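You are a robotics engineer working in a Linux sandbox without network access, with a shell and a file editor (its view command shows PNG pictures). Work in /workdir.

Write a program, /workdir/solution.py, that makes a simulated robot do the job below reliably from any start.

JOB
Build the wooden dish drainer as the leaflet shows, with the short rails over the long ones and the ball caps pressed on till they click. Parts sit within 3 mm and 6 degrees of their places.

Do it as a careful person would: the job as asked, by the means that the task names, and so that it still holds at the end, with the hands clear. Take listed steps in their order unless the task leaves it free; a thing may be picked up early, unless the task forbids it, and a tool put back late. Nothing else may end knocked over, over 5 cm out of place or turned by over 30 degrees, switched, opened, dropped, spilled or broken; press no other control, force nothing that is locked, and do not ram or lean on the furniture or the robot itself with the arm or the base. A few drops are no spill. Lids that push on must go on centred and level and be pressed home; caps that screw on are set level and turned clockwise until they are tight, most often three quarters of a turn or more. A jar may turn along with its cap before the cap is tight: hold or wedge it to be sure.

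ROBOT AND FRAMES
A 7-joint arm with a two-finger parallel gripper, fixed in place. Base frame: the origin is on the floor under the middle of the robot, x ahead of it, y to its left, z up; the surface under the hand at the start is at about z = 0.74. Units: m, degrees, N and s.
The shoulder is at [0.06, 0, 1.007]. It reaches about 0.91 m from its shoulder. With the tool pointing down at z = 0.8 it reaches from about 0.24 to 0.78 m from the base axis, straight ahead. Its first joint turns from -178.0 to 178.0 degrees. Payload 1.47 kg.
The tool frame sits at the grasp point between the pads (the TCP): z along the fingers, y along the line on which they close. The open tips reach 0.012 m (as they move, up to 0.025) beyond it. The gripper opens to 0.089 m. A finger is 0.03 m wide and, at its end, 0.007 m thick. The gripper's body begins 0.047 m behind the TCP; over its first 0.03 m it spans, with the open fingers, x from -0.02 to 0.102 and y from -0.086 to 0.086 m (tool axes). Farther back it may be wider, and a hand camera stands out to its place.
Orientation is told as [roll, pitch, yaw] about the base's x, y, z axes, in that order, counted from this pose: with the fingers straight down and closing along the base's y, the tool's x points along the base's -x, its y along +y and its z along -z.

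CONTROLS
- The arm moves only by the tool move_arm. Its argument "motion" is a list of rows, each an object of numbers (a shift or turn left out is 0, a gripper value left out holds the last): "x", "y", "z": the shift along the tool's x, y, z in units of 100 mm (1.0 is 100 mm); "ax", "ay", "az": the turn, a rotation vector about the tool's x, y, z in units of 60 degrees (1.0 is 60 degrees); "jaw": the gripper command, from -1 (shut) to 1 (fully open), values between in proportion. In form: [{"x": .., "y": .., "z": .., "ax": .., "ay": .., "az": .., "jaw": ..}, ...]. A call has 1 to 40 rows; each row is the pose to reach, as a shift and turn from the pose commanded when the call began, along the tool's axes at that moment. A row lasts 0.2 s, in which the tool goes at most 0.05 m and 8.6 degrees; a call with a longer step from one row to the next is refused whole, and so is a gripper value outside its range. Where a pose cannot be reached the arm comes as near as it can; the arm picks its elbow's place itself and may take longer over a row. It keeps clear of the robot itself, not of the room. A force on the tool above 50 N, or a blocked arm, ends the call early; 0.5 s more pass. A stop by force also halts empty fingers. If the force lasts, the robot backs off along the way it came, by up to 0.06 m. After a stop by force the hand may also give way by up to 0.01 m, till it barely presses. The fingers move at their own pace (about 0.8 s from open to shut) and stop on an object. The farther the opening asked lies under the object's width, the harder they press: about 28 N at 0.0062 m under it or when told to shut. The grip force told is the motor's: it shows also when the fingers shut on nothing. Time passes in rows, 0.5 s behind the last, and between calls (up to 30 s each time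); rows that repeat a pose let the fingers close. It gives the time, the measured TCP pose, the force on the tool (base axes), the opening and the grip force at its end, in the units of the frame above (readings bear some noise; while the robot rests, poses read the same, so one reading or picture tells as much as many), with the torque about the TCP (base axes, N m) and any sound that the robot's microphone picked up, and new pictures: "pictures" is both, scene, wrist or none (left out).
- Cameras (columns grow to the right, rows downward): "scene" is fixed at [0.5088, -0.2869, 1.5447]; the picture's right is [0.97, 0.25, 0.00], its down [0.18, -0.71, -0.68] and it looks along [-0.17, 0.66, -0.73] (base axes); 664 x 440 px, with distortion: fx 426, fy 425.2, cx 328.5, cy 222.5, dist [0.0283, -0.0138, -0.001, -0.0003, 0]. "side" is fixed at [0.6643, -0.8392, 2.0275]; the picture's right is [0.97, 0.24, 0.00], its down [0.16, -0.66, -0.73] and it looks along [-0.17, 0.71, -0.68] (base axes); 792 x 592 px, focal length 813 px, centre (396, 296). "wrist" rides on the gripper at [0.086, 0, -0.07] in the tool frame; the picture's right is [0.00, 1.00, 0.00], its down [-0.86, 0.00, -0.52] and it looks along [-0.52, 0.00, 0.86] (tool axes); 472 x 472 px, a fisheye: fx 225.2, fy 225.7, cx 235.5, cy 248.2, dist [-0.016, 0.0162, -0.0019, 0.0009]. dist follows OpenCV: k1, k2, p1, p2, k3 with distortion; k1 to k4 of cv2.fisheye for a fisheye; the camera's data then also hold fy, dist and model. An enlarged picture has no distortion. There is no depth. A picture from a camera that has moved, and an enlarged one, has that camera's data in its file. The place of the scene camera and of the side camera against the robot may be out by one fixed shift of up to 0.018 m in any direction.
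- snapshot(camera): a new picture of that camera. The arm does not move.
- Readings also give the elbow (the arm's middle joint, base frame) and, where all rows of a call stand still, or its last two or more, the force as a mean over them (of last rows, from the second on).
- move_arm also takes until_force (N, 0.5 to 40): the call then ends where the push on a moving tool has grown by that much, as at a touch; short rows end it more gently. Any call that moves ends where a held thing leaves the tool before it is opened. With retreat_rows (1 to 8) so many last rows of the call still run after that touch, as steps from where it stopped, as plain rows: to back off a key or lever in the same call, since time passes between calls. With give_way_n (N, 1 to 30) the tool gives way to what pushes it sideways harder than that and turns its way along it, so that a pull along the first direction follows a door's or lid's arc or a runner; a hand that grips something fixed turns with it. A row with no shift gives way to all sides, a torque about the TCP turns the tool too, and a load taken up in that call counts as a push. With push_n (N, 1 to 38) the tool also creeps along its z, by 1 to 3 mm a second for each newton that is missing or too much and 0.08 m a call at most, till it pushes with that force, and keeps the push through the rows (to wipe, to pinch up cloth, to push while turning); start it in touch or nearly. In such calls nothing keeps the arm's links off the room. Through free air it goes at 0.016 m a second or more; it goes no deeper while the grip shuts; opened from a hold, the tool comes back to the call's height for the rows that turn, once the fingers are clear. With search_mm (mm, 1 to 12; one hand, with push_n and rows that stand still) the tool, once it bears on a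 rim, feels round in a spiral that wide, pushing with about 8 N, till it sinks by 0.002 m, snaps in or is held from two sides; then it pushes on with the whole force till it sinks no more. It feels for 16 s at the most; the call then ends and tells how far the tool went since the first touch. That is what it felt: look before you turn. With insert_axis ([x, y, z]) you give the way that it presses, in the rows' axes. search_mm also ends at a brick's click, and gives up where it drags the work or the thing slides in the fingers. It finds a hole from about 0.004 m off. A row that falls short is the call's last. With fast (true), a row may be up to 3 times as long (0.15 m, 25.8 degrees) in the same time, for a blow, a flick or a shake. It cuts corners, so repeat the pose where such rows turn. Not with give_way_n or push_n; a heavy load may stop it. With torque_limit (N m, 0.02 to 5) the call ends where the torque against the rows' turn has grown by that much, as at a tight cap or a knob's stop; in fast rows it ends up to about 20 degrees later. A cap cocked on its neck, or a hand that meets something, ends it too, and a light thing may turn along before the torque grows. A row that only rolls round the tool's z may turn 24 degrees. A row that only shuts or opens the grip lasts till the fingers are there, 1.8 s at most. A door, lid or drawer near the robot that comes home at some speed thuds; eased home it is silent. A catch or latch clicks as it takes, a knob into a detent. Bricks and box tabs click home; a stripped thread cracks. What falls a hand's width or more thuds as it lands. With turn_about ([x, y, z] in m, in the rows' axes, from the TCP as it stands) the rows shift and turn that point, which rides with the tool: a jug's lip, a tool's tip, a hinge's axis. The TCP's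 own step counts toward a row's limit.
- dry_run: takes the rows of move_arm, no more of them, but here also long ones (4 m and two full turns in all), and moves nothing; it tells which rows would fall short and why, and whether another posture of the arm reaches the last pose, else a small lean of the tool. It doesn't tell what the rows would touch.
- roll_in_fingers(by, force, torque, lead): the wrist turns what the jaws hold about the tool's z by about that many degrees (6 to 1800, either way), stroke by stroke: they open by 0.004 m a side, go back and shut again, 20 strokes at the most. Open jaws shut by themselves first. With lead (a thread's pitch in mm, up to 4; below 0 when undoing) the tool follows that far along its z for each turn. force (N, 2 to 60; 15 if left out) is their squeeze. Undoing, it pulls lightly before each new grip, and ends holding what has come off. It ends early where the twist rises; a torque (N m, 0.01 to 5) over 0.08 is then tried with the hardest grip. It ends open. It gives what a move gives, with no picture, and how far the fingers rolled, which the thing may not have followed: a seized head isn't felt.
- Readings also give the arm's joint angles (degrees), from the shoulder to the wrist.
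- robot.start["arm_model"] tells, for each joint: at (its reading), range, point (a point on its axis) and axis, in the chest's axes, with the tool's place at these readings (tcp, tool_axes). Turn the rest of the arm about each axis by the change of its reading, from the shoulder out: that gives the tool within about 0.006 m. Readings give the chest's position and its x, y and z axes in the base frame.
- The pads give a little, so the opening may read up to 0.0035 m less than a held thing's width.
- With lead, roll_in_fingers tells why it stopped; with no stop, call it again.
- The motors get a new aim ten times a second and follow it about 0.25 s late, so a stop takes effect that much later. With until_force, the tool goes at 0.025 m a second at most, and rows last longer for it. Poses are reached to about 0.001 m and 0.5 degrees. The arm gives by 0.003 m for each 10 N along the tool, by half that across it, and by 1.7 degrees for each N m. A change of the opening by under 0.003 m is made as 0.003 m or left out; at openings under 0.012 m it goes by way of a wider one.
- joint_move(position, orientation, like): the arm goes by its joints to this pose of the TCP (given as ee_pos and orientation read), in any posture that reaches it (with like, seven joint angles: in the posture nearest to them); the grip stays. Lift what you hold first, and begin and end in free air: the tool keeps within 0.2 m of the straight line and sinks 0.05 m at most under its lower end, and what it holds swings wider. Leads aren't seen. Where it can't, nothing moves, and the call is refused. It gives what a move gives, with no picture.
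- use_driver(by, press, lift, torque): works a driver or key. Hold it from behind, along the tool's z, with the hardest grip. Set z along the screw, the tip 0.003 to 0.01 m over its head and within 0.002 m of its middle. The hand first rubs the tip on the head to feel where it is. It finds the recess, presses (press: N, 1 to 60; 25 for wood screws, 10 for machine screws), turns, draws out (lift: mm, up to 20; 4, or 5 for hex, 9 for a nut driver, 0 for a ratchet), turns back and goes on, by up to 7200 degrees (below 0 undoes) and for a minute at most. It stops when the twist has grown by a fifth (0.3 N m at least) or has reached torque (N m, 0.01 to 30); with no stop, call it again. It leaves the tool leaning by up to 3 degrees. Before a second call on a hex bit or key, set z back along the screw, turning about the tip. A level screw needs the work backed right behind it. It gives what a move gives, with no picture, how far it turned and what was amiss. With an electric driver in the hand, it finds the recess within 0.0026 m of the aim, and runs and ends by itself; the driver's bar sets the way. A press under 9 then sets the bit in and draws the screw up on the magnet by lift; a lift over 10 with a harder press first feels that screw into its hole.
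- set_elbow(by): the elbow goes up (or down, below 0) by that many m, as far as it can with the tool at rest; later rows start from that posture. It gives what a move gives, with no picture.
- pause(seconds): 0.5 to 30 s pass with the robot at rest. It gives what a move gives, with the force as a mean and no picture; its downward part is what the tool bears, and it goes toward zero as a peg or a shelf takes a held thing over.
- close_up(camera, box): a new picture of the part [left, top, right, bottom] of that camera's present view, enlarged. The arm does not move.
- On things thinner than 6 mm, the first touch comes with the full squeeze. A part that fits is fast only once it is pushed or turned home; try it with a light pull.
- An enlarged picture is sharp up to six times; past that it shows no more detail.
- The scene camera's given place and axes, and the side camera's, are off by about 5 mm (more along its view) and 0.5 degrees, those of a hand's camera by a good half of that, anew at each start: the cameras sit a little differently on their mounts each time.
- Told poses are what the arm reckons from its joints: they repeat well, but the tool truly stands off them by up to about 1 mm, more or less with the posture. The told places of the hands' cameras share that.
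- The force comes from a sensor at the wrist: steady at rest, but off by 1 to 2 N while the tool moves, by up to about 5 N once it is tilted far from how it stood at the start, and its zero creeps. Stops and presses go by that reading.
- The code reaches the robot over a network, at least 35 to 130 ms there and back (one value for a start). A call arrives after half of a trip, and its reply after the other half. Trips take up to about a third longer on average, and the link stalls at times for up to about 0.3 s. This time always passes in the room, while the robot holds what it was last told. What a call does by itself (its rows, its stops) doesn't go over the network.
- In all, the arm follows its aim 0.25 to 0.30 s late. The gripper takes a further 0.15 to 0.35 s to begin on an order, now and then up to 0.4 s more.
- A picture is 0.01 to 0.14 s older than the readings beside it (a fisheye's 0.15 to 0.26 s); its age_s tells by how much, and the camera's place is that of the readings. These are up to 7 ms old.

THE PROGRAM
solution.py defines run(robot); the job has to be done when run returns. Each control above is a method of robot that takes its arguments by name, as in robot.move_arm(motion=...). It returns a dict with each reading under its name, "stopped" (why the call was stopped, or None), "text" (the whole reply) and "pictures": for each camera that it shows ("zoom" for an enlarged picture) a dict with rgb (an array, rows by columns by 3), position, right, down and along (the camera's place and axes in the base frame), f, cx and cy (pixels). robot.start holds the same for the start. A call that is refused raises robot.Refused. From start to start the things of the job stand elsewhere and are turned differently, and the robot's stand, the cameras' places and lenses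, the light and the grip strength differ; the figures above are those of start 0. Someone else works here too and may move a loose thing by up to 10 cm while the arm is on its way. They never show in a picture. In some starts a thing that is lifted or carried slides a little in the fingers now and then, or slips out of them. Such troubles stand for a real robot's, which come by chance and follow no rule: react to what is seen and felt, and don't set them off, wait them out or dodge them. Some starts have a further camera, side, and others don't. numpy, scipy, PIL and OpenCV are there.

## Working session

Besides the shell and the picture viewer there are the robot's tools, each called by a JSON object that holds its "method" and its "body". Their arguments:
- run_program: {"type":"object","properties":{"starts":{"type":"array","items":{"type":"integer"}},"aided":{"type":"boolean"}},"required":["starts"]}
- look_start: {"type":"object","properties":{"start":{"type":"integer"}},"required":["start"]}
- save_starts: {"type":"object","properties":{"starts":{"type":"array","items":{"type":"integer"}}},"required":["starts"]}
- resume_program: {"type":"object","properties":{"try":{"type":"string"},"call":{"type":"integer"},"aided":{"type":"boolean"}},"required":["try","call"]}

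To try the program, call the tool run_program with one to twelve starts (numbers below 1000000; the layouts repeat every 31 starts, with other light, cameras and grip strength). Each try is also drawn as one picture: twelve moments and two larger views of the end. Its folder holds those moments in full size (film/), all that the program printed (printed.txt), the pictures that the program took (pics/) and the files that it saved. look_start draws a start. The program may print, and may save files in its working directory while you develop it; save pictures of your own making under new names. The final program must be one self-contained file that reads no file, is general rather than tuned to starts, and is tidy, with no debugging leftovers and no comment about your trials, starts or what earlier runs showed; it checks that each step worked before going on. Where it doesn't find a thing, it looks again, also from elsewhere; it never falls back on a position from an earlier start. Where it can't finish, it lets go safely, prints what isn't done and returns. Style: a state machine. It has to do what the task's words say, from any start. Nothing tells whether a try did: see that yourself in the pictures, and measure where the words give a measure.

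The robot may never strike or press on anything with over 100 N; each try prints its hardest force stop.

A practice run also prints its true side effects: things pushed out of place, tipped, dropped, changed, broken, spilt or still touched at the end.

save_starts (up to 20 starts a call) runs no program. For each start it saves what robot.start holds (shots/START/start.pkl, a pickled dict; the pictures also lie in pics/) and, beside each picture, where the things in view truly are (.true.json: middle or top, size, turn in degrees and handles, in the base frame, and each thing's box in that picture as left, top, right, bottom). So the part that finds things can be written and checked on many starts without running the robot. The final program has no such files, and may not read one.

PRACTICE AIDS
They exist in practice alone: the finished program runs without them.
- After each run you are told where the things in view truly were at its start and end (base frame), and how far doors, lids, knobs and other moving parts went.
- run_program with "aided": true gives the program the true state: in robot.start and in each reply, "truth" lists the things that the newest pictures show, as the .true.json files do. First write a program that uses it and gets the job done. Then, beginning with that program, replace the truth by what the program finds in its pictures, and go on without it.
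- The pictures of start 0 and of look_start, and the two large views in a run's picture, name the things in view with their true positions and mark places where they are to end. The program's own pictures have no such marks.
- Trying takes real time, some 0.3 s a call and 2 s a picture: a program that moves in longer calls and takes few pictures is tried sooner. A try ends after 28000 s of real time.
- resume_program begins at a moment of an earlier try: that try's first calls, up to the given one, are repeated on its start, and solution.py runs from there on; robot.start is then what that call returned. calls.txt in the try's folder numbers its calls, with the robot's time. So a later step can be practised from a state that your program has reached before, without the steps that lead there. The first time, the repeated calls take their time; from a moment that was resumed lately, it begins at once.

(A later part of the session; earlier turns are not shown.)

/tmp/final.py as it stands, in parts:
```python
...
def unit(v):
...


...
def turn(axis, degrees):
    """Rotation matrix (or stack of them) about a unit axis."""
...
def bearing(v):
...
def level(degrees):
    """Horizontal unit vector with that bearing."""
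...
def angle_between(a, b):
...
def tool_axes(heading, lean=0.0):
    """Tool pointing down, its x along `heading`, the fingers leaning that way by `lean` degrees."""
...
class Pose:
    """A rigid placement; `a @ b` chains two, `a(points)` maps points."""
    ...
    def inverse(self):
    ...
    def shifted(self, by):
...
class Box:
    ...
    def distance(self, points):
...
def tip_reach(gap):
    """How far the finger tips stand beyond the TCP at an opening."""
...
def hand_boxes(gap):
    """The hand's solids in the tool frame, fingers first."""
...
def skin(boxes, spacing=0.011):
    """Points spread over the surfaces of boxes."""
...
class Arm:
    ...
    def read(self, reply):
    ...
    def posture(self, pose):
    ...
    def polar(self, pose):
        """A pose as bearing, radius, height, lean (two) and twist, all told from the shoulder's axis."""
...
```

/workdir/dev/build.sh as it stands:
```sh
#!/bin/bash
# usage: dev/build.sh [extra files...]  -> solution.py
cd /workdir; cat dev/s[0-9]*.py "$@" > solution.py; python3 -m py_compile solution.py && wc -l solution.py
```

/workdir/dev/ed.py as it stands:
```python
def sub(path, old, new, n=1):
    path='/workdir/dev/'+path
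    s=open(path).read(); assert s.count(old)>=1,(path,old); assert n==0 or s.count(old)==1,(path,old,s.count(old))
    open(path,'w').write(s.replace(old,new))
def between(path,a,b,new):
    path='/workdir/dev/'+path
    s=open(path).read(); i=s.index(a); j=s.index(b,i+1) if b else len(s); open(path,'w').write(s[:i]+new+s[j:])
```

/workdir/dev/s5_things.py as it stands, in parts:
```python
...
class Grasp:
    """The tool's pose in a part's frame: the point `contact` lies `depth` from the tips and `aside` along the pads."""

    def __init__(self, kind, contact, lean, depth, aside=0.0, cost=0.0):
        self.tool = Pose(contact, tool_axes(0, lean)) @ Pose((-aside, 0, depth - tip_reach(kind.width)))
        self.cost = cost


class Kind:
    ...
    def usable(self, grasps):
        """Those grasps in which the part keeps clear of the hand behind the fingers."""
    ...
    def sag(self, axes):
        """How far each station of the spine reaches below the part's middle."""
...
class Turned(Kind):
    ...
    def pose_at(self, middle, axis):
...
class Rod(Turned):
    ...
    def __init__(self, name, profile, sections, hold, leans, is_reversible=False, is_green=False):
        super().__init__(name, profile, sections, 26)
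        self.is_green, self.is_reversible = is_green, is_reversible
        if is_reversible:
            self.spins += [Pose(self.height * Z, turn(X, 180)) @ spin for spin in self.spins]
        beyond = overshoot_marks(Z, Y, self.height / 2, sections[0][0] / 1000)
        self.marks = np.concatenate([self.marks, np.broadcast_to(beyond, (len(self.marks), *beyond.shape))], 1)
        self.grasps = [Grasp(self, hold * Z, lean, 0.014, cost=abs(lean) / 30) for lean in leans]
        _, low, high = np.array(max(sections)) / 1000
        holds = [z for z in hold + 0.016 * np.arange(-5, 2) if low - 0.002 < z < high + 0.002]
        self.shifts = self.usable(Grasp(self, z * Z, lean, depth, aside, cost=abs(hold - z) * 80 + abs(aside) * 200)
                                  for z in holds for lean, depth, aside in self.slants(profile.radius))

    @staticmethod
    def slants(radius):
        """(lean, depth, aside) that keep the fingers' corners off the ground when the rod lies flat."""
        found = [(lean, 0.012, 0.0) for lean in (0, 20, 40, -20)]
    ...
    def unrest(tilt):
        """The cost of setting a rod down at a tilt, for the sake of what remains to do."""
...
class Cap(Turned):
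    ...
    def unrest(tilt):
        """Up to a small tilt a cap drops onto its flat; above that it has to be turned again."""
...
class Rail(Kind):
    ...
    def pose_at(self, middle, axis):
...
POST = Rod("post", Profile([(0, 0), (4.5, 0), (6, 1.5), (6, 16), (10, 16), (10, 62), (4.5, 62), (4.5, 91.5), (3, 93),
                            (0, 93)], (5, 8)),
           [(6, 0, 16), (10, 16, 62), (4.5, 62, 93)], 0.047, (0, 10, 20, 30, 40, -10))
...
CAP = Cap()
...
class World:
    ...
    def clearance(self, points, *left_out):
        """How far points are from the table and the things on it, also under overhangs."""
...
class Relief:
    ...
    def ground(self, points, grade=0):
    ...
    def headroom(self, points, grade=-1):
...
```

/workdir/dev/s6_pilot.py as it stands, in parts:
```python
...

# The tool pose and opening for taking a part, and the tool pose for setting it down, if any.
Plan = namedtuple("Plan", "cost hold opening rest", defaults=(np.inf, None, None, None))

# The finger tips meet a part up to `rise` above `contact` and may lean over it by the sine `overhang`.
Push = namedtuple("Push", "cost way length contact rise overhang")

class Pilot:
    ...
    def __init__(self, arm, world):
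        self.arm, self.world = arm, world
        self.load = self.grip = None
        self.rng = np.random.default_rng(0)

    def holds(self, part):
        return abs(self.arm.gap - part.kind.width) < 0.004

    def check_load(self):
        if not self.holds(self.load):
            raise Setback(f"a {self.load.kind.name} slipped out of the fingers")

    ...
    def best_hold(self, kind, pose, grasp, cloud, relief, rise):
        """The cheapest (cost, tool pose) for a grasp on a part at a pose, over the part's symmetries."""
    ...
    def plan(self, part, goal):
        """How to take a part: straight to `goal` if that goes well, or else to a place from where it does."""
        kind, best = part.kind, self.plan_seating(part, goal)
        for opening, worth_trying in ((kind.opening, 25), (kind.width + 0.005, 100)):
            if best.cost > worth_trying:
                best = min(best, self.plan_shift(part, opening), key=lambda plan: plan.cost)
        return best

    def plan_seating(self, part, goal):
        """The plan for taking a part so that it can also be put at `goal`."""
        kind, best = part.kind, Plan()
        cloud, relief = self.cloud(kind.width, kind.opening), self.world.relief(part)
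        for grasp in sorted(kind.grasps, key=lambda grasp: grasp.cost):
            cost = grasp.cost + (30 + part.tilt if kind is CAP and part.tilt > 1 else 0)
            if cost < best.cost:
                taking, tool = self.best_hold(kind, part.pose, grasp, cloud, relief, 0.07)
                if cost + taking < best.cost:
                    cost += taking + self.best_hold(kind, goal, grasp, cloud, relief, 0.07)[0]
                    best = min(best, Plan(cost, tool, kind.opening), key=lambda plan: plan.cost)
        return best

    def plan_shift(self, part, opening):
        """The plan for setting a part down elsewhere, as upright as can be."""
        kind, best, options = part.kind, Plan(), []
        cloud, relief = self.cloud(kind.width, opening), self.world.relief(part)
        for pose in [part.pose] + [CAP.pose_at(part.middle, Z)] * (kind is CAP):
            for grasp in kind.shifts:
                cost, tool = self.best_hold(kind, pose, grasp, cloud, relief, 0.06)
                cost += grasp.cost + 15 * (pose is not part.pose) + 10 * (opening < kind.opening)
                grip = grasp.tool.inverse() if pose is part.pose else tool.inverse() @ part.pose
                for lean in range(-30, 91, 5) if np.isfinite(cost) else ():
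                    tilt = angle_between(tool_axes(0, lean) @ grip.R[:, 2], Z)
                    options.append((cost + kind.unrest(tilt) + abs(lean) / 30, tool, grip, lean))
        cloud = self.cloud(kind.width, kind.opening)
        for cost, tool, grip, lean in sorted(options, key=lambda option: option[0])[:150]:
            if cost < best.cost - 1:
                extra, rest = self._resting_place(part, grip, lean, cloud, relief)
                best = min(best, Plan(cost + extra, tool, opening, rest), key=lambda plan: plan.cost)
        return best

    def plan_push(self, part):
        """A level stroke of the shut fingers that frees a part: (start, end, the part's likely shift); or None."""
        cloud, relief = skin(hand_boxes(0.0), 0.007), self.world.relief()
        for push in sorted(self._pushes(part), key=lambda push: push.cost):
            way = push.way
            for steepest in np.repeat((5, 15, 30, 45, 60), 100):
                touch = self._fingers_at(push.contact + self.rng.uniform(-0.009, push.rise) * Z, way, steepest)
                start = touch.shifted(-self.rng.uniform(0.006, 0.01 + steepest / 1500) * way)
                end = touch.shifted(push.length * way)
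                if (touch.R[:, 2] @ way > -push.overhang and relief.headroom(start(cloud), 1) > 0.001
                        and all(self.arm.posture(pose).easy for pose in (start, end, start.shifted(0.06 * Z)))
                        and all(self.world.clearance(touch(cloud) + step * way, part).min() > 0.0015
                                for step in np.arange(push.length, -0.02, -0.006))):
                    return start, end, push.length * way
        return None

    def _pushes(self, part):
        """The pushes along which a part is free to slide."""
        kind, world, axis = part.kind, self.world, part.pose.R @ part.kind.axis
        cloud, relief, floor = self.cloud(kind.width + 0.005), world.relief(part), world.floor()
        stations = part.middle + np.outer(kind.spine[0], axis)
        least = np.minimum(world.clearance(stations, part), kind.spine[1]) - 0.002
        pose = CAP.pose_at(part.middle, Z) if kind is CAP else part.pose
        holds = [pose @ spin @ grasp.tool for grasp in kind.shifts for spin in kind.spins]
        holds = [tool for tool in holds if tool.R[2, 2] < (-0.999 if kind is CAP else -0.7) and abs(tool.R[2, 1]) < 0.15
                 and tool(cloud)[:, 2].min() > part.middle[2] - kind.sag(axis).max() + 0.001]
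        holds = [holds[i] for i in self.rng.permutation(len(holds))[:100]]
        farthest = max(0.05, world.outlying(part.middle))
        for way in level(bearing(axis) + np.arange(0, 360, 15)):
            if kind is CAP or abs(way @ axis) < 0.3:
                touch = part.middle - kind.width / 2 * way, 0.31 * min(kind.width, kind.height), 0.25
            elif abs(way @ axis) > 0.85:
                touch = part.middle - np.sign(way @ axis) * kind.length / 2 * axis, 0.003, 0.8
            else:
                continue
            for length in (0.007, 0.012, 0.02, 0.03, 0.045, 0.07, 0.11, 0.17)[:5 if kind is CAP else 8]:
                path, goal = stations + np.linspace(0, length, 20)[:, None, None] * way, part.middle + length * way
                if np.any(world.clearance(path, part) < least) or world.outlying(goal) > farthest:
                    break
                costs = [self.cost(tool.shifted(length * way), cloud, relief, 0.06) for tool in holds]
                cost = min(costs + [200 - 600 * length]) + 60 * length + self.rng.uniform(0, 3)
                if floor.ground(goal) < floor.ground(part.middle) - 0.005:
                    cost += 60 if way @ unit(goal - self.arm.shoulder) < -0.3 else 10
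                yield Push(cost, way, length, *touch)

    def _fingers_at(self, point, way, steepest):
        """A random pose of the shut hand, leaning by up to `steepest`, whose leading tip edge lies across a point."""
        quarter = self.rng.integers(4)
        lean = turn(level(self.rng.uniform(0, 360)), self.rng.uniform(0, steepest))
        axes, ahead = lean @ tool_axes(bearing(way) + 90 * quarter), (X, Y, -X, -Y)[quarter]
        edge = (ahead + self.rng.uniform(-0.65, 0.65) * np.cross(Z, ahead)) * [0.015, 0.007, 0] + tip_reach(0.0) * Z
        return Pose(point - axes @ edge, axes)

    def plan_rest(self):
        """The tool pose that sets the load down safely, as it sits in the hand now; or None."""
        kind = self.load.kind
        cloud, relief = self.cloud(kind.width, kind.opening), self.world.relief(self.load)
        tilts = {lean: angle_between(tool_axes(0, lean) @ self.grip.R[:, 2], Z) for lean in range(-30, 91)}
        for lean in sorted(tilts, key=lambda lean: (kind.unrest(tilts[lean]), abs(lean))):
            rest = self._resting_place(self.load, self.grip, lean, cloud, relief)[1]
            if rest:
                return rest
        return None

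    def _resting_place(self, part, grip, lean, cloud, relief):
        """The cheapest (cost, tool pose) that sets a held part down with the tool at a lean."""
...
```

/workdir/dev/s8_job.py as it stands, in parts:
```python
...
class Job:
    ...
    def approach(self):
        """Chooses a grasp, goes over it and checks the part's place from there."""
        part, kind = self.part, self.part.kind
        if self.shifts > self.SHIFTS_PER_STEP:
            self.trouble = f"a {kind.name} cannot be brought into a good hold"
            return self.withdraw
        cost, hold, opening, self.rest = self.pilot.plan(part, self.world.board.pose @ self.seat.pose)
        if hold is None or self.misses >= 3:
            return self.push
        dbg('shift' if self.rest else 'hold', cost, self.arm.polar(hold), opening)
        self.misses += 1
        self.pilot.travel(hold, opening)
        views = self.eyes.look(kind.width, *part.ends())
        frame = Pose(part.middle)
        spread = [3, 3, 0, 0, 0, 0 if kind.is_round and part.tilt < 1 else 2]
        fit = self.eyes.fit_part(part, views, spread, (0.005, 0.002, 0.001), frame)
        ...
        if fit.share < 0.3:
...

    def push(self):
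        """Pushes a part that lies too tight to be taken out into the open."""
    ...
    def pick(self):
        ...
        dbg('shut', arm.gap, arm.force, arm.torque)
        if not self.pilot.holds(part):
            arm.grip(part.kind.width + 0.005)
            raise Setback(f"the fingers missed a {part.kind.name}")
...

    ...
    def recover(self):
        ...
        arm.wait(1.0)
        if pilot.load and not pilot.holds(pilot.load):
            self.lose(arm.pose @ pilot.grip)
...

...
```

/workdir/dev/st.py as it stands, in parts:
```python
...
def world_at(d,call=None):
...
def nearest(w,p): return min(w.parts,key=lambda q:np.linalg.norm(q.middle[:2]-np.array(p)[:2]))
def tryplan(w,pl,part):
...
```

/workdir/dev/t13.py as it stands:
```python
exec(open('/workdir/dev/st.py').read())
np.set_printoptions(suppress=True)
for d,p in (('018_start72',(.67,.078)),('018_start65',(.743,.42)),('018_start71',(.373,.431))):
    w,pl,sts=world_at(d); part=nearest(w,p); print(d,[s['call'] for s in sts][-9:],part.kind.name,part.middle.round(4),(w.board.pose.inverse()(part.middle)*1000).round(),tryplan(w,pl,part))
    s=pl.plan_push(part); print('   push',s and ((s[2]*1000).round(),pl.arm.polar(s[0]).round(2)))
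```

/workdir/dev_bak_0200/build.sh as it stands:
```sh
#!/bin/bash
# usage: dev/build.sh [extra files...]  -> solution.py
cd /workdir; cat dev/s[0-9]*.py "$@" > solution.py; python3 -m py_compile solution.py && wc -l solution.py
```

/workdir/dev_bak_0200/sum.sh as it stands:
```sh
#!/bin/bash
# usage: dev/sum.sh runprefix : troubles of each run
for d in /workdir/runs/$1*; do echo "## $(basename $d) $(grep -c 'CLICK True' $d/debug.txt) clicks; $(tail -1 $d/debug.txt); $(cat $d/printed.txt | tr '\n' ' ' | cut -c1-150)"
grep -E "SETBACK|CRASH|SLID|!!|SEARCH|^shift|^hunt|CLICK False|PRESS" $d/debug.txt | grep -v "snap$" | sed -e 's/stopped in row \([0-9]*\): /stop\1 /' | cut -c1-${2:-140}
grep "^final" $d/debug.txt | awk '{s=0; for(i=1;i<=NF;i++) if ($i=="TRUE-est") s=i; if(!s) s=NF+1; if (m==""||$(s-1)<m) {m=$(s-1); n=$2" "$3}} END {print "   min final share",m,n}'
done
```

```bash
cd /workdir && cat > /tmp/edit3.py <<'E'
exec(open('/workdir/dev/ed.py').read())
sub('s6_pilot.py','''# The finger tips meet a part up to `rise` above `contact` and may lean over it by the sine `overhang`.
Push = namedtuple("Push", "cost way length contact rise overhang")''','''# A push along `way`, in which the finger tips meet a part at `contact` or up to `rise` above it.
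Push = namedtuple("Push", "cost way length contact rise")''')
sub('s6_pilot.py','''np.repeat((5, 15, 30, 45, 60), 100):
                touch = self._fingers_at(push.contact + self.rng.uniform(-0.009, push.rise) * Z, way, steepest)
                start = touch.shifted(-self.rng.uniform(0.006, 0.01 + steepest / 1500) * way)
                end = touch.shifted(push.length * way)
                if (touch.R[:, 2] @ way > -push.overhang and relief''','''np.repeat((5, 15, 25, 35, 50), 120):
                touch = self._fingers_at(push.contact + self.rng.uniform(-0.009, push.rise) * Z, way, steepest)
                overhang = max(0.0, -touch.R[:, 2] @ way)
                start = touch.shifted(-self.rng.uniform(0.006, 0.011 + 0.04 * overhang) * way)
                end = touch.shifted(push.length * way)
                if (overhang < steepest / 50 and relief''')
sub('s6_pilot.py',', 0.31 * min(kind.width, kind.height), 0.25',', 0.31 * min(kind.width, kind.height)')
sub('s6_pilot.py',' * axis, 0.003, 0.8',' * axis, 0.003')
between('s6_pilot.py','    def _fingers_at(','    def plan_rest(self):','''    def _fingers_at(self, point, way, steepest):
        """A random pose of the shut hand whose leading tip edge lies across a point.

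        It leans outward as far as the arm's reach demands, and by up to `steepest` to any side.
        """
        quarter, out = self.rng.integers(4), (point - self.arm.shoulder) * [1, 1, 0]
        lean = (np.clip(300 * (np.linalg.norm(out) - 0.69), 0, 60) * level(bearing(out) - 90)
                + self.rng.uniform(0, steepest) * level(self.rng.uniform(0, 360)))
        axes = turn(unit(lean), np.linalg.norm(lean)) @ tool_axes(bearing(way) + 90 * quarter)
        ahead = (X, Y, -X, -Y)[quarter]
        edge = (ahead + self.rng.uniform(-0.65, 0.65) * np.cross(Z, ahead)) * [0.015, 0.007, 0] + tip_reach(0.0) * Z
        return Pose(point - axes @ edge, axes)

''')
E
python3 /tmp/edit3.py; cd /tmp; time python3 /workdir/dev/t13.py
```

```text
018_start72 [140, 159, 178, 192, 207, 209, 219, 221, 230] post [0.6702 0.0787 0.7504] [ 39. 147. -14.] plan inf op None 1s push (array([ -2., -45.,   0.]), array([ 12.94,   0.64,   0.77, -14.3 , -17.27,  74.09])) 3s
   push (array([ -2., -30.,   0.]), array([  13.02,    0.64,    0.78,    4.22,  -15.95, -105.99]))
018_start65 [154, 168, 176, 184, 199, 201, 210, 212, 221] post [0.7432 0.4206 0.7501] [215. 167. -14.] plan inf op None 1s push None 4s
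   push None
018_start71 [689, 699, 709, 722, 737, 739, 748, 750, 759] ball cap [0.3709 0.4298 0.7581] [71.  6. -6.] plan inf op None 12s push (array([  1., -20.,   0.]), array([  56.81,    0.56,    0.79,    0.76,   -0.44, -144.79])) 7s
   push (array([  6., -19.,   0.]), array([  57.27,    0.55,    0.79,   -0.27,   -0.13, -130.25]))
real	0m41.689s
user	0m41.336s
sys	0m0.302s
```

```bash
cd /workdir && cat > dev/t14.py <<'E'
exec(open('/workdir/dev/st.py').read())
np.set_printoptions(suppress=True)
w,pl,sts=world_at('018_start65'); part=nearest(w,(.743,.42)); self=pl
cloud, relief = skin(hand_boxes(0.0), 0.007), self.world.relief()
for push in sorted(pl._pushes(part),key=lambda p:p.cost)[:5]:
    way=push.way; c=np.zeros(5); best=[]
    for steepest in np.repeat((25, 35, 50), 1000):
        touch = self._fingers_at(push.contact + self.rng.uniform(-0.009, push.rise) * Z, way, steepest)
        overhang = max(0.0, -touch.R[:, 2] @ way)
        start = touch.shifted(-self.rng.uniform(0.006, 0.011 + 0.04 * overhang) * way)
        end = touch.shifted(push.length * way)
        t=[overhang<steepest/50,relief.headroom(start(cloud), 1) > 0.001,all(self.arm.posture(pose).easy for pose in (start, end, start.shifted(0.06 * Z)))]
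        t.append(t[2] and w.clearance(touch(cloud),part).min()>.0015); t.append(all(t)); c+=t
    print(way.round(2),push.length,c)
E
cd /tmp; python3 /workdir/dev/t14.py
```

```text
[ 0.19 -0.98  0.  ] 0.045 [2963.    0.  539.    0.    0.]
[-0.75 -0.66  0.  ] 0.07 [1488.    1.    0.    0.    0.]
[-0.56 -0.83  0.  ] 0.045 [1730.    0.    0.    0.    0.]
[-0.56 -0.83  0.  ] 0.07 [1766.    0.    0.    0.    0.]
[-0.56 -0.83  0.  ] 0.03 [1693.    0.    0.    0.    0.]
```

```bash
cd /workdir && cat > /tmp/edit4.py <<'E'
exec(open('/workdir/dev/ed.py').read())
sub('s6_pilot.py','''# A push along `way`, in which the finger tips meet a part at `contact` or up to `rise` above it.
Push = namedtuple("Push", "cost way length contact rise")''','''# A push along `way`. The finger tips meet the part at `contact`, or up to `rise` above it and `play` beside it.
Push = namedtuple("Push", "cost way length contact rise play")''')
sub('s6_pilot.py','''                touch = self._fingers_at(push.contact + self.rng.uniform(-0.009, push.rise) * Z, way, steepest)
''','''                contact = push.contact + self.rng.uniform(-1, 1) * min(1, steepest / 35) * push.play
                touch = self._fingers_at(contact + self.rng.uniform(-0.009, push.rise) * Z, way, steepest)
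''')
sub('s6_pilot.py','''                touch = part.middle - kind.width / 2 * way, 0.31 * min(kind.width, kind.height)
''','''                play = 0.5 * (kind.length - kind.width).clip(0) * axis
                touch = part.middle - kind.width / 2 * way, 0.31 * min(kind.width, kind.height), play
''')
sub('s6_pilot.py','0.5 * (kind.length - kind.width).clip(0) * axis','max(0.0, kind.length - kind.width) / 2 * axis')
sub('s6_pilot.py',' * axis, 0.003\n',' * axis, 0.003, 0.0\n')
E
python3 /tmp/edit4.py; cd /tmp; time python3 /workdir/dev/t13.py
```

```text
018_start72 [140, 159, 178, 192, 207, 209, 219, 221, 230] post [0.6702 0.0787 0.7504] [ 39. 147. -14.] plan inf op None 1s push (array([ -2., -45.,   0.]), array([  12.75,    0.64,    0.77,   -8.81,  -18.26, -105.71])) 3s
   push (array([ -2., -45.,   0.]), array([  12.66,    0.64,    0.77,    9.09,  -19.66, -105.63]))
018_start65 [154, 168, 176, 184, 199, 201, 210, 212, 221] post [0.7432 0.4206 0.7501] [215. 167. -14.] plan inf op None 1s push None 3s
   push None
018_start71 [689, 699, 709, 722, 737, 739, 748, 750, 759] ball cap [0.3709 0.4298 0.7581] [71.  6. -6.] plan inf op None 12s push (array([-2., -7.,  0.]), array([55.37,  0.56,  0.79,  0.48, -5.07, 21.65])) 5s
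   push (array([12.,  0.,  0.]), array([ 57.67,   0.51,   0.79,   1.6 ,   1.88, -55.65]))
real	0m40.413s
user	0m40.128s
sys	0m0.251s
```

```bash
cd /workdir && sed -i 's/        touch = self._fingers_at(push.contact + /        touch = self._fingers_at(push.contact + self.rng.uniform(-1,1)*push.play + /' dev/t14.py && cd /tmp && python3 /workdir/dev/t14.py; grep -n "pic 23" /workdir/runs/018_start65/debug.txt
```

```text
[ 0.19 -0.98  0.  ] 0.045 [2972.    0.  600.    1.    0.]
[-0.75 -0.66  0.  ] 0.07 [1496.    1.    0.    0.    0.]
[-0.56 -0.83  0.  ] 0.045 [1724.    0.    0.    0.    0.]
[-0.56 -0.83  0.  ] 0.07 [1704.    0.    0.    0.    0.]
[-0.56 -0.83  0.  ] 0.03 [1746.    0.    0.    0.    0.]
198:   pic 23 tilt 90.0 TRUE-est [-0.4 -0.6  0.7] tilt 90 yaw -64.0
```

View /workdir/runs/018_start65/f023.jpg

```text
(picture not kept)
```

```bash
cd /workdir && cat > /tmp/edit5.py <<'E'
exec(open('/workdir/dev/ed.py').read())
sub('s6_pilot.py','max(0.0, kind.length - kind.width) / 2 * axis','(kind.length / 2 - 0.003) * axis * (kind is not CAP)')
sub('s6_pilot.py','self.rng.uniform(-0.65, 0.65) * np.cross','self.rng.uniform(-0.8, 0.8) * np.cross')
sub('s6_pilot.py','np.repeat((5, 15, 25, 35, 50), 120)','np.repeat((5, 15, 25, 35, 50), (100, 100, 150, 300, 300))')
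E
python3 /tmp/edit5.py; cd /tmp; python3 /workdir/dev/t14.py;  time python3 /workdir/dev/t13.py
```

```text
[ 0.19 -0.98  0.  ] 0.045 [2974.    1.  597.    1.    0.]
[-0.75 -0.66  0.  ] 0.07 [1496.    1.    0.    0.    0.]
[-0.56 -0.83  0.  ] 0.045 [1724.    0.    0.    0.    0.]
[-0.56 -0.83  0.  ] 0.07 [1704.    0.    0.    0.    0.]
[-0.56 -0.83  0.  ] 0.03 [1746.    0.    0.    0.    0.]
018_start72 [140, 159, 178, 192, 207, 209, 219, 221, 230] post [0.6702 0.0787 0.7504] [ 39. 147. -14.] plan inf op None 1s push (array([ -2., -45.,   0.]), array([  12.64,    0.64,    0.77,    0.84,  -17.33, -105.61])) 3s
   push (array([ -2., -45.,   0.]), array([  12.94,    0.64,    0.77,  -14.82,  -17.36, -105.91]))
018_start65 [154, 168, 176, 184, 199, 201, 210, 212, 221] post [0.7432 0.4206 0.7501] [215. 167. -14.] plan inf op None 1s push None 4s
   push None
018_start71 [689, 699, 709, 722, 737, 739, 748, 750, 759] ball cap [0.3709 0.4298 0.7581] [71.  6. -6.] plan inf op None 11s push (array([-2., -7.,  0.]), array([55.33,  0.56,  0.79,  0.48, -5.07, 21.69])) 5s
   push (array([12.,  0.,  0.]), array([ 57.42,   0.51,   0.79,   0.56,  -0.22, -55.4 ]))
real	0m41.088s
user	0m41.050s
sys	0m0.221s
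```

```bash
cd /workdir && cat > /tmp/edit6.py <<'E'
exec(open('/workdir/dev/ed.py').read())
sub('s5_things.py','''    """The tool's pose in a part's frame: the point `contact` lies `depth` from the tips and `aside` along the pads."""

    def __init__(self, kind, contact, lean, depth, aside=0.0, cost=0.0):
        self.tool = Pose(contact, tool_axes(0, lean)) @ Pose((-aside, 0, depth - tip_reach(kind.width)))
        self.cost = cost
''','''    """The tool's pose in a part's frame: the point `contact` lies `depth` from the tips and `aside` along the pads."""

    def __init__(self, width, contact, lean, depth, aside=0.0, cost=0.0):
        self.tool = Pose(contact, tool_axes(0, lean)) @ Pose((-aside, 0, depth - tip_reach(width)))
        self.width, self.cost = width, cost
''')
s=open('/workdir/dev/s5_things.py').read()
s=s.replace('Grasp(self, ','Grasp(self.width, ')
open('/workdir/dev/s5_things.py','w').write(s)
sub('s5_things.py','''        holds = [z for z in hold + 0.016 * np.arange(-5, 2) if low - 0.002 < z < high + 0.002]
        self.shifts = self.usable(Grasp(self.width, z * Z, lean, depth, aside, cost=abs(hold - z) * 80 + abs(aside) * 200)
                                  for z in holds for lean, depth, aside in self.slants(profile.radius))
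''','''        holds = [z for z in hold + 0.016 * np.arange(-5, 2) if low - 0.002 < z < high + 0.002]
        self.shifts = self.usable(Grasp(self.width, z * Z, lean, depth, aside, abs(hold - z) * 80 + abs(aside) * 200)
                                  for z in holds for lean, depth, aside in self.slants(profile.radius))
        if len(sections) > 1:
            pin = 2 * sections[-1][0] / 1000
            self.shifts += [Grasp(pin, (self.height - 0.007) * Z, lean, 0.004, 0.011, 30) for lean in range(50, 91, 10)]
''')
sub('s6_pilot.py','''    def holds(self, part):
        return abs(self.arm.gap - part.kind.width) < 0.004

    def check_load(self):
        if not self.holds(self.load):
''','''    def holds(self):
        return abs(self.arm.gap - self.width) < 0.004

    def check_load(self):
        if not self.holds():
''')
sub('s6_pilot.py','self.load = self.grip = None','self.load = self.grip = self.width = None')
sub('s6_pilot.py','''# The tool pose and opening for taking a part, and the tool pose for setting it down, if any.
Plan = namedtuple("Plan", "cost hold opening rest", defaults=(np.inf, None, None, None))''','''# The tool pose for taking a part, its width there, the opening to come with, and where to set it down, if anywhere.
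Plan = namedtuple("Plan", "cost hold width opening rest", defaults=(np.inf, None, None, None, None))''')
sub('s6_pilot.py','''        kind, best = part.kind, self.plan_seating(part, goal)
        for opening, worth_trying in ((kind.opening, 25), (kind.width + 0.005, 100)):
            if best.cost > worth_trying:
                best = min(best, self.plan_shift(part, opening), key=lambda plan: plan.cost)
''','''        best = self.plan_seating(part, goal)
        for slack, worth_trying in ((part.kind.opening - part.kind.width, 25), (0.005, 100)):
            if best.cost > worth_trying:
                best = min(best, self.plan_shift(part, slack), key=lambda plan: plan.cost)
''')
sub('s6_pilot.py','Plan(cost, tool, kind.opening)','Plan(cost, tool, kind.width, kind.opening)')
between('s6_pilot.py','    def plan_shift(','    def plan_push(','''    def plan_shift(self, part, slack):
        """The plan for setting a part down elsewhere, as upright as can be, with the fingers `slack` wider than it."""
        kind, best, options = part.kind, Plan(), []
        relief = self.world.relief(part)
        clouds = {width: self.cloud(width, width + slack) for width in {grasp.width for grasp in kind.shifts}}
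        for pose in [part.pose] + [CAP.pose_at(part.middle, Z)] * (kind is CAP):
            for grasp in kind.shifts:
                cost, tool = self.best_hold(kind, pose, grasp, clouds[grasp.width], relief, 0.06)
                cost += grasp.cost + 15 * (pose is not part.pose) + 10 * (slack < 0.01)
                grip = grasp.tool.inverse() if pose is part.pose else tool.inverse() @ part.pose
                for lean in range(-30, 91, 5) if np.isfinite(cost) else ():
                    tilt = angle_between(tool_axes(0, lean) @ grip.R[:, 2], Z)
                    options.append((cost + kind.unrest(tilt) + abs(lean) / 30, tool, grasp.width, grip, lean))
        cloud = self.cloud(kind.width, kind.opening)
        for cost, tool, width, grip, lean in sorted(options, key=lambda option: option[0])[:150]:
            if cost < best.cost - 1:
                extra, rest = self._resting_place(part, grip, lean, cloud, relief)
                best = min(best, Plan(cost + extra, tool, width, width + slack, rest), key=lambda plan: plan.cost)
        return best

''')
sub('s8_job.py','cost, hold, opening, self.rest = self.pilot.plan(part, self.world.board.pose @ self.seat.pose)',
 'cost, hold, self.pilot.width, opening, self.rest = self.pilot.plan(part, self.world.board.pose @ self.seat.pose)')
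sub('s8_job.py','''        if not self.pilot.holds(part):
            arm.grip(part.kind.width + 0.005)''','''        if not self.pilot.holds():
            arm.grip(max(arm.gap, self.pilot.width) + 0.005)''')
sub('s8_job.py','not pilot.holds(pilot.load)','not pilot.holds()')
E
python3 /tmp/edit6.py; grep -n "holds(" dev/*.py | cut -c1-140; cd /tmp; time python3 /workdir/dev/t13.py
```

```text
dev/s6_pilot.py:27:    def holds(self):
dev/s6_pilot.py:31:        if not self.holds():
dev/s8_job.py:219:        if not self.pilot.holds():
dev/s8_job.py:339:        if pilot.load and not pilot.holds():
018_start72 [140, 159, 178, 192, 207, 209, 219, 221, 230] post [0.6702 0.0787 0.7504] [ 39. 147. -14.] plan inf op None 1s push (array([ -2., -45.,   0.]), array([ 13.04,   0.64,   0.77,   6.08, -15.77,  73.99])) 3s
   push (array([ -2., -45.,   0.]), array([ 12.63,   0.64,   0.77,  -3.11, -16.88,  74.4 ]))
018_start65 [154, 168, 176, 184, 199, 201, 210, 212, 221] post [0.7432 0.4206 0.7501] [215. 167. -14.] plan inf op None 1s push None 4s
   push None
018_start71 [689, 699, 709, 722, 737, 739, 748, 750, 759] ball cap [0.3709 0.4298 0.7581] [71.  6. -6.] plan inf op None 10s push (array([-2., -7.,  0.]), array([55.33,  0.56,  0.79,  0.48, -5.07, 21.69])) 5s
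   push (array([12.,  0.,  0.]), array([ 57.42,   0.51,   0.79,   0.56,  -0.22, -55.4 ]))
real	0m41.673s
user	0m41.611s
sys	0m0.232s
```

```bash
cd /workdir && cat > /tmp/edit7.py <<'E'
exec(open('/workdir/dev/ed.py').read())
sub('s5_things.py','''            self.shifts += [Grasp(pin, (self.height - 0.007) * Z, lean, 0.004, 0.011, 30) for lean in range(50, 91, 10)]
''','''            self.shifts += [Grasp(pin, (self.height - 0.007) * Z, sign * lean, 0.003, aside, 30) for sign in (1, -1)
                            for lean in (60, 70, 80, 90) for aside in (-0.008, 0.0, 0.008)]
''')
E
python3 /tmp/edit7.py; cat > dev/t14.py <<'E'
exec(open('/workdir/dev/st.py').read())
np.set_printoptions(suppress=True)
w,pl,sts=world_at('018_start65'); part=nearest(w,(.743,.42)); self=pl
print(tryplan(w,pl,part))
cloud,relief=pl.cloud(.009,.014),w.relief(part)
for g in POST.shifts[-24:]:
    for sp in POST.spins:
        t=part.pose@sp@g.tool
        if t.R[2,2]<-.3 and abs(t.R[2,1])<.45:
            P=t(cloud); h=P[:,2]-relief.ground(P,0); i=h.argmin(); po=pl.arm.posture(t)
            if po.possible and h[i]>-.05: print(pl.arm.polar(t).round(2),round(h[i]*1000,1),(cloud[i]*1000).round(),round(po.span,3))
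E
cd /tmp; python3 /workdir/dev/t14.py | head -30
```

```text
plan inf op None 1s push None 5s
[ 32.03   0.75   0.77  -3.03 -29.45 174.13] -13.0 [110.  20. -46.] 0.562
[ 32.33   0.75   0.76 -16.71 -28.3  177.92] -18.1 [110.  20. -46.] 0.577
[ 31.74   0.74   0.76  10.6  -31.11 170.34] -18.1 [110. -20. -46.] 0.566
[ 31.98   0.75   0.77  -3.   -29.46 174.18] -9.0 [110.  20. -46.] 0.568
[ 32.35   0.75   0.77 -16.72 -28.3  177.9 ] -14.3 [110.  20. -46.] 0.583
[ 31.61   0.75   0.77  10.67 -31.09 170.47] -11.7 [110. -10. -46.] 0.571
[ 31.92   0.76   0.77  -2.97 -29.46 174.24] -6.5 [-16.  14.  25.] 0.575
[ 32.37   0.76   0.77 -16.73 -28.29 177.88] -10.6 [-16.  14.  25.] 0.588
[ 31.48   0.76   0.77  10.74 -31.06 170.59] -7.9 [110. -10. -46.] 0.577
[ 32.36   0.75   0.77 -16.43 -18.17 176.51] -4.0 [16. 14. 25.] 0.606
[ 31.66   0.75   0.77  12.4  -21.12 171.79] -4.0 [ 16. -14.  25.] 0.593
[ 32.35   0.76   0.77 -16.42 -18.17 176.52] -17.1 [-16.  14.  25.] 0.613
[ 32.34   0.76   0.77 -16.42 -18.18 176.53] -14.5 [-16.  14.  25.] 0.62
[ 31.48   0.76   0.77  10.74 -31.06  -9.41] -5.5 [16. -5. 25.] 0.577
[ 31.92   0.76   0.77  -2.97 -29.46  -5.76] -6.5 [ 16. -14.  25.] 0.575
[ 32.37   0.76   0.77 -16.73 -28.29  -2.12] -10.6 [ 16. -14.  25.] 0.588
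[ 31.61   0.75   0.77  10.67 -31.09  -9.53] -3.7 [-16.  14.  25.] 0.571
[ 31.98   0.75   0.77  -3.   -29.46  -5.82] -0.3 [-16. -14.  25.] 0.568
[ 32.35   0.75   0.77 -16.72 -28.3   -2.1 ] -3.7 [-16. -14.  25.] 0.583
[ 31.74   0.74   0.76  10.6  -31.11  -9.66] -7.5 [-16.  14.  25.] 0.566
[ 32.03   0.75   0.77  -3.03 -29.45  -5.87] -4.2 [-16. -14.  25.] 0.562
[ 32.33   0.75   0.76 -16.71 -28.3   -2.08] -7.5 [-16. -14.  25.] 0.577
[ 31.45   0.76   0.77  12.48 -21.08  -7.99] -9.4 [16. -5. 25.] 0.608
[ 31.89   0.76   0.77  -1.96 -19.51  -5.73] -19.7 [100. -20. -46.] 0.61
[ 31.55   0.76   0.77  12.44 -21.1   -8.1 ] -1.4 [-16.  14.  25.] 0.6
[ 31.95   0.76   0.77  -1.98 -19.51  -5.79] -18.8 [110. -20. -46.] 0.602
[ 32.35   0.76   0.77 -16.42 -18.17  -3.48] -30.9 [100. -20. -46.] 0.613
[ 31.66   0.75   0.77  12.4  -21.12  -8.21] -4.0 [-16.  14.  25.] 0.593
[ 32.01   0.75   0.77  -2.   -19.51  -5.85] -0.6 [-16. -14.  25.] 0.595
```

```bash
cd /workdir && cat > /tmp/edit8.py <<'E'
exec(open('/workdir/dev/ed.py').read())
between('s5_things.py','        _, low, high = np.array(max(sections)) / 1000','    @staticmethod\n    def slants','''        _, low, high = np.array(max(sections)) / 1000
        holds = [(self.width, z, abs(hold - z) * 80) for z in hold + 0.016 * np.arange(-5, 2)
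                 if low - 0.002 < z < high + 0.002]
        if len(sections) > 1:
            holds += [(sections[-1][0] / 500, self.height - inset, 30) for inset in (0.004, 0.01)]
        self.shifts = self.usable(Grasp(width, z * Z, lean, depth, aside, cost + abs(aside) * 200)
                                  for width, z, cost in holds for lean, depth, aside in self.slants(profile.radius))

''')
between('s5_things.py','    def usable(self, grasps):','    def sag(self','''    def usable(self, grasps):
        """Those grasps in which the part touches the fingers alone, and only where it is held."""
        body = skin(self.boxes)
        return [grasp for grasp in grasps
                if all(box.distance(grasp.tool.inverse()(body)).min() > (-0.001 if i < 4 else 0.003)
                       for i, box in enumerate(hand_boxes(grasp.width)))]

''')
E
python3 /tmp/edit8.py; cd /tmp;  sed -i 's/POST.shifts\[-24:\]/[g for g in POST.shifts if g.width<.01]/' /workdir/dev/t14.py; echo 'print([len(k.shifts) for k in (PEG,POST,POT)])' >> /workdir/dev/t14.py; python3 /workdir/dev/t14.py | grep -v "\] -" | head -30
```

```text
plan inf op None 1s push None 5s
[186, 159, 132]
```

```bash
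cd /tmp; python3 /workdir/dev/t14.py | sort -k8 | awk 'NR<40' | cut -c1-120
```

```text
[186, 159, 132]
[ 31.43   0.76   0.78   9.78 -36.03 -10.07] -0.8 [16. -5. 25.] 0.574
[ 31.57   0.75   0.77  13.19 -16.1   -7.44] -1.3 [-16.  14.  25.] 0.617
[ 32.35   0.76   0.77 -16.15 -13.12 175.85] -1.3 [16. 14. 25.] 0.63
[ 32.39   0.76   0.77 -16.63 -23.22 177.17] -10.5 [-16.  14.  25.] 0.604
[ 31.41   0.77   0.77  13.23 -16.06  -7.28] -10.5 [16. -5. 25.] 0.627
[ 32.38   0.77   0.77 -16.76 -33.36  -1.41] -11.7 [  5. -14.  25.] 0.584
[ 32.36   0.77   0.77 -16.43 -18.17 176.51] -13.0 [-16.  14.  25.] 0.622
[ 32.31   0.76   0.77 -16.6  -23.25 177.25] -14.6 [-16.  14.  25.] 0.604
[ 32.34   0.77   0.77 -16.61 -23.24 177.22] -14.8 [-5. 14. 25.] 0.61
[ 31.43   0.76   0.78   9.78 -36.03 169.93] -15.3 [110. -10. -46.] 0.574
[ 31.39   0.76   0.77   9.81 -36.02 169.97] -15.3 [110. -10. -46.] 0.577
[ 32.34   0.77   0.77 -16.15 -13.13 175.86] -15.6 [-16.  14.  25.] 0.641
[ 32.33   0.76   0.77 -16.73 -33.37  -1.36] -15.8 [  5. -14.  25.] 0.581
[ 32.31   0.77   0.77 -16.41 -18.19 176.56] -16.5 [-5. 14. 25.] 0.627
[ 32.35   0.76   0.77 -16.42 -18.18 176.52] -17.1 [-16.  14.  25.] 0.614
[ 32.3    0.76   0.77 -16.41 -18.19 176.57] -17.1 [-16.  14.  25.] 0.619
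[ 32.43   0.76   0.78 -16.79 -33.34 178.54] -17.9 [110.  20. -46.] 0.579
[ 32.38   0.77   0.77 -16.76 -33.36 178.59] -17.9 [110.  20. -46.] 0.584
[ 31.55   0.75   0.77   9.71 -36.05 169.82] -19.4 [110. -10. -46.] 0.574
[ 31.5    0.76   0.77   9.74 -36.04 169.86] -19.5 [110. -10. -46.] 0.576
[ 32.38   0.76   0.77 -16.76 -33.36 178.59] -22.0 [110.  20. -46.] 0.576
[ 32.33   0.76   0.77 -16.73 -33.37 178.64] -22.1 [110.  20. -46.] 0.581
[ 32.35   0.76   0.77 -16.15 -13.12  -4.15] -38.3 [100. -20. -46.] 0.63
[ 31.55   0.75   0.77   9.71 -36.05 -10.18] -4.4 [16. -7. 25.] 0.574
[ 31.5    0.76   0.77   9.74 -36.04 -10.14] -4.9 [16. -5. 25.] 0.576
[ 31.87   0.77   0.77  -1.45 -14.54  -5.71] -49.3 [110. -20. -46.] 0.63
[ 31.41   0.76   0.77  11.68 -26.07 171.36] -5.4 [-16.   5.  25.] 0.592
[ 32.43   0.76   0.78 -16.79 -33.34  -1.46] -5.8 [ 16. -14.  25.] 0.579
[ 31.39   0.76   0.77   9.81 -36.02 -10.03] -6.6 [ 5. -5. 25.] 0.577
[ 31.54   0.76   0.77  11.62 -26.09 171.23] -9.0 [-16.   7.  25.] 0.586
[ 31.5    0.76   0.77  11.64 -26.08 171.27] -9.6 [-16.   5.  25.] 0.592
[ 32.38   0.76   0.77 -16.76 -33.36  -1.41] -9.9 [ 16. -14.  25.] 0.576
plan inf op None 1s push None 5s
[ 31.53   0.76   0.77  13.2  -16.09  -7.4 ] -14.5 [16. -5. 25.] 0.623
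[ 32.36   0.76   0.77 -16.62 -23.23 177.2 ] -14.6 [-16.  14.  25.] 0.598
[ 32.3    0.76   0.77 -16.14 -13.14 175.9 ] -19.5 [-16.  14.  25.] 0.636
[ 31.96   0.75   0.77  -1.48 -14.53  -5.8 ] -30.0 [100. -20. -46.] 0.62
[ 31.37   0.77   0.77  11.7  -26.06 171.4 ] -9.8 [-5.  5. 25.] 0.597
```

```bash
cd /tmp; python3 /workdir/dev/t14.py | awk -F']' 'NF>2{split($2,a," "); print a[1], $0}' | sort -gr | head -6 | cut -c1-120
```

```text
-0.8 [ 31.43   0.76   0.78   9.78 -36.03 -10.07] -0.8 [16. -5. 25.] 0.574
-1.3 [ 32.35   0.76   0.77 -16.15 -13.12 175.85] -1.3 [16. 14. 25.] 0.63
-1.3 [ 31.57   0.75   0.77  13.19 -16.1   -7.44] -1.3 [-16.  14.  25.] 0.617
-4.4 [ 31.55   0.75   0.77   9.71 -36.05 -10.18] -4.4 [16. -7. 25.] 0.574
-4.9 [ 31.5    0.76   0.77   9.74 -36.04 -10.14] -4.9 [16. -5. 25.] 0.576
-5.4 [ 31.41   0.76   0.77  11.68 -26.07 171.36] -5.4 [-16.   5.  25.] 0.592
```

```bash
cd /workdir; python3 dev/resume.py 018_start72:207 018_start71:737 && dev/build.sh dev/dbg.py dev/r_state.py
```

```text
2137 solution.py
```

{"method": "resume_program", "body": {"try": "018_start72", "call": 207, "aided": true}}

```text
start 72: the program ran to its end; ended at 1535 s after 518 calls; force stops 0; side effects: none; picture: runs/019_start72/film.png
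truly, at the start (base frame, m): drilled drainer board middle [0.531, 0.138, 0.752], turned -98.0 degrees; plate peg middle [0.46, -0.095, 0.807], turned -90.0 degrees; plate peg middle [0.46, -0.165, 0.807], turned -90.0 degrees; plate peg middle [0.46, -0.235, 0.807], turned -90.0 degrees; plate peg middle [0.52, -0.095, 0.807], turned -90.0 degrees; plate peg middle [0.52, -0.165, 0.807], turned -90.0 degrees; plate peg middle [0.52, -0.235, 0.807], turned -90.0 degrees; corner post middle [0.6, -0.078, 0.8], turned -90.0 degrees; corner post middle [0.6, -0.136, 0.8], turned -90.0 degrees; corner post middle [0.6, -0.194, 0.8], turned -90.0 degrees; corner post middle [0.6, -0.252, 0.8], turned -90.0 degrees; long rail middle [0.505, 0.591, 0.767], turned -11.0 degrees; short rail middle [0.494, 0.536, 0.767], turned -11.0 degrees; long rail middle [0.484, 0.481, 0.767], turned -11.0 degrees; short rail middle [0.473, 0.426, 0.767], turned -11.0 degrees; cutlery pot middle [0.37, -0.225, 0.807], turned -90.0 degrees
truly, at the end (base frame, m): drilled drainer board middle [0.531, 0.138, 0.752], turned -98.0 degrees; plate peg middle [0.576, 0.176, 0.801], turned 4.0 degrees; plate peg middle [0.503, 0.23, 0.801], turned -53.0 degrees; plate peg middle [0.491, 0.144, 0.801], turned -8.0 degrees; plate peg middle [0.582, 0.219, 0.801], turned -53.0 degrees; plate peg middle [0.57, 0.132, 0.801], turned -23.0 degrees; plate peg middle [0.497, 0.187, 0.801], turned -8.0 degrees; corner post middle [0.65, 0.254, 0.794], turned -20.0 degrees; corner post middle [0.613, -0.007, 0.794], turned 7.0 degrees; corner post middle [0.448, 0.283, 0.794], turned 82.0 degrees; corner post middle [0.411, 0.022, 0.794], turned -53.0 degrees; long rail middle [0.43, 0.153, 0.815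], turned 82.0 degrees; short rail middle [0.512, 0.007, 0.825], turned 172.0 degrees; long rail middle [0.631, 0.123, 0.815], turned 82.0 degrees; short rail middle [0.549, 0.268, 0.825], turned -8.0 degrees; cutlery pot middle [0.37, -0.225, 0.807], turned -90.0 degrees
Not done: 4 x ball cap, 1 x cutlery pot still to be fitted (a ball cap cannot be found).
```

```bash
cd /workdir && dev/sum.sh 019 | head -50; grep -E "PUSH|pushed" runs/019_start72/debug.txt; grep -n "^ball" runs/018_start72/debug.txt | head; grep -c . runs/019_start72/debug.txt
```

```text
## 019_start72 0 clicks; cpu 317.7578 calls 725; Not done: 4 x ball cap, 1 x cutlery pot still to be fitted (a ball cap cannot be found). 
shift 108.5679 [25.21  0.69  0.77 -0.1   0.06 58.67] 0.027
shift 10.0133 [  3.36   0.54   0.79  53.64  26.89 116.63] 0.038
SETBACK Setback('a ball cap is not where it was') 
SETBACK Setback('a ball cap cannot be found') 
SETBACK Setback('a ball cap cannot be found') 
SETBACK Setback('a ball cap cannot be found') 
SETBACK Setback('a ball cap cannot be found') 
SETBACK Setback('a ball cap cannot be found') 
SETBACK Setback('a ball cap cannot be found') 
SETBACK Setback('a ball cap cannot be found') 
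SETBACK Setback('a ball cap is not where it was') 
SETBACK Setback('a ball cap cannot be found') 
SETBACK Setback('a ball cap cannot be found') 
SETBACK Setback('a ball cap is not where it was') 
SETBACK Setback('a ball cap cannot be found') 
SETBACK Setback('a ball cap cannot be found') 
SETBACK Setback('a ball cap cannot be found') 
SETBACK Setback('a ball cap is not where it was') 
SETBACK Setback('a ball cap cannot be found') 
SETBACK Setback('a ball cap cannot be found') 
SETBACK Setback('a ball cap cannot be found') 
SETBACK Setback('a ball cap cannot be found') 
SETBACK Setback('a ball cap cannot be found') 
SETBACK Setback('a ball cap cannot be found') 
SETBACK Setback('a ball cap cannot be found') 
SETBACK Setback('a ball cap cannot be found') 
SETBACK Setback('a ball cap cannot be found') 
   min final share  
PUSH [0.6701 0.0786 0.7498] [ -2.28 -44.94   0.  ] [ 12.59   0.64   0.78  12.23 -21.14  74.51]
   pushed None [ 0.09 -0.    1.58] [-0.3  1.3  2.3]
PUSH [0.6814 0.057  0.7499] [ 29.61 167.4    0.  ] [ -0.32   0.59   0.77  -0.55  -4.21 -99.71]
   pushed None [-0.3826  0.5171  0.1141] [-0.2 -0.4  0.1]
PUSH [0.6747 0.221  0.7497] [ 2.79 29.87  0.  ] [13.66  0.63  0.77 -0.56 -0.08 71.01]
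   pushed None [-0.8913 -0.2027 -0.1979] [ 0.  -0.3 -0.1]
9:ball [ 0.2831 -0.2626  0.753 ] 0.6554
10:ball [ 0.4241 -0.3466  0.753 ] 0.6307
11:ball [ 0.5351 -0.3106  0.753 ] 0.5449
12:ball [ 0.6701 -0.3076  0.753 ] 0.5233
497
```

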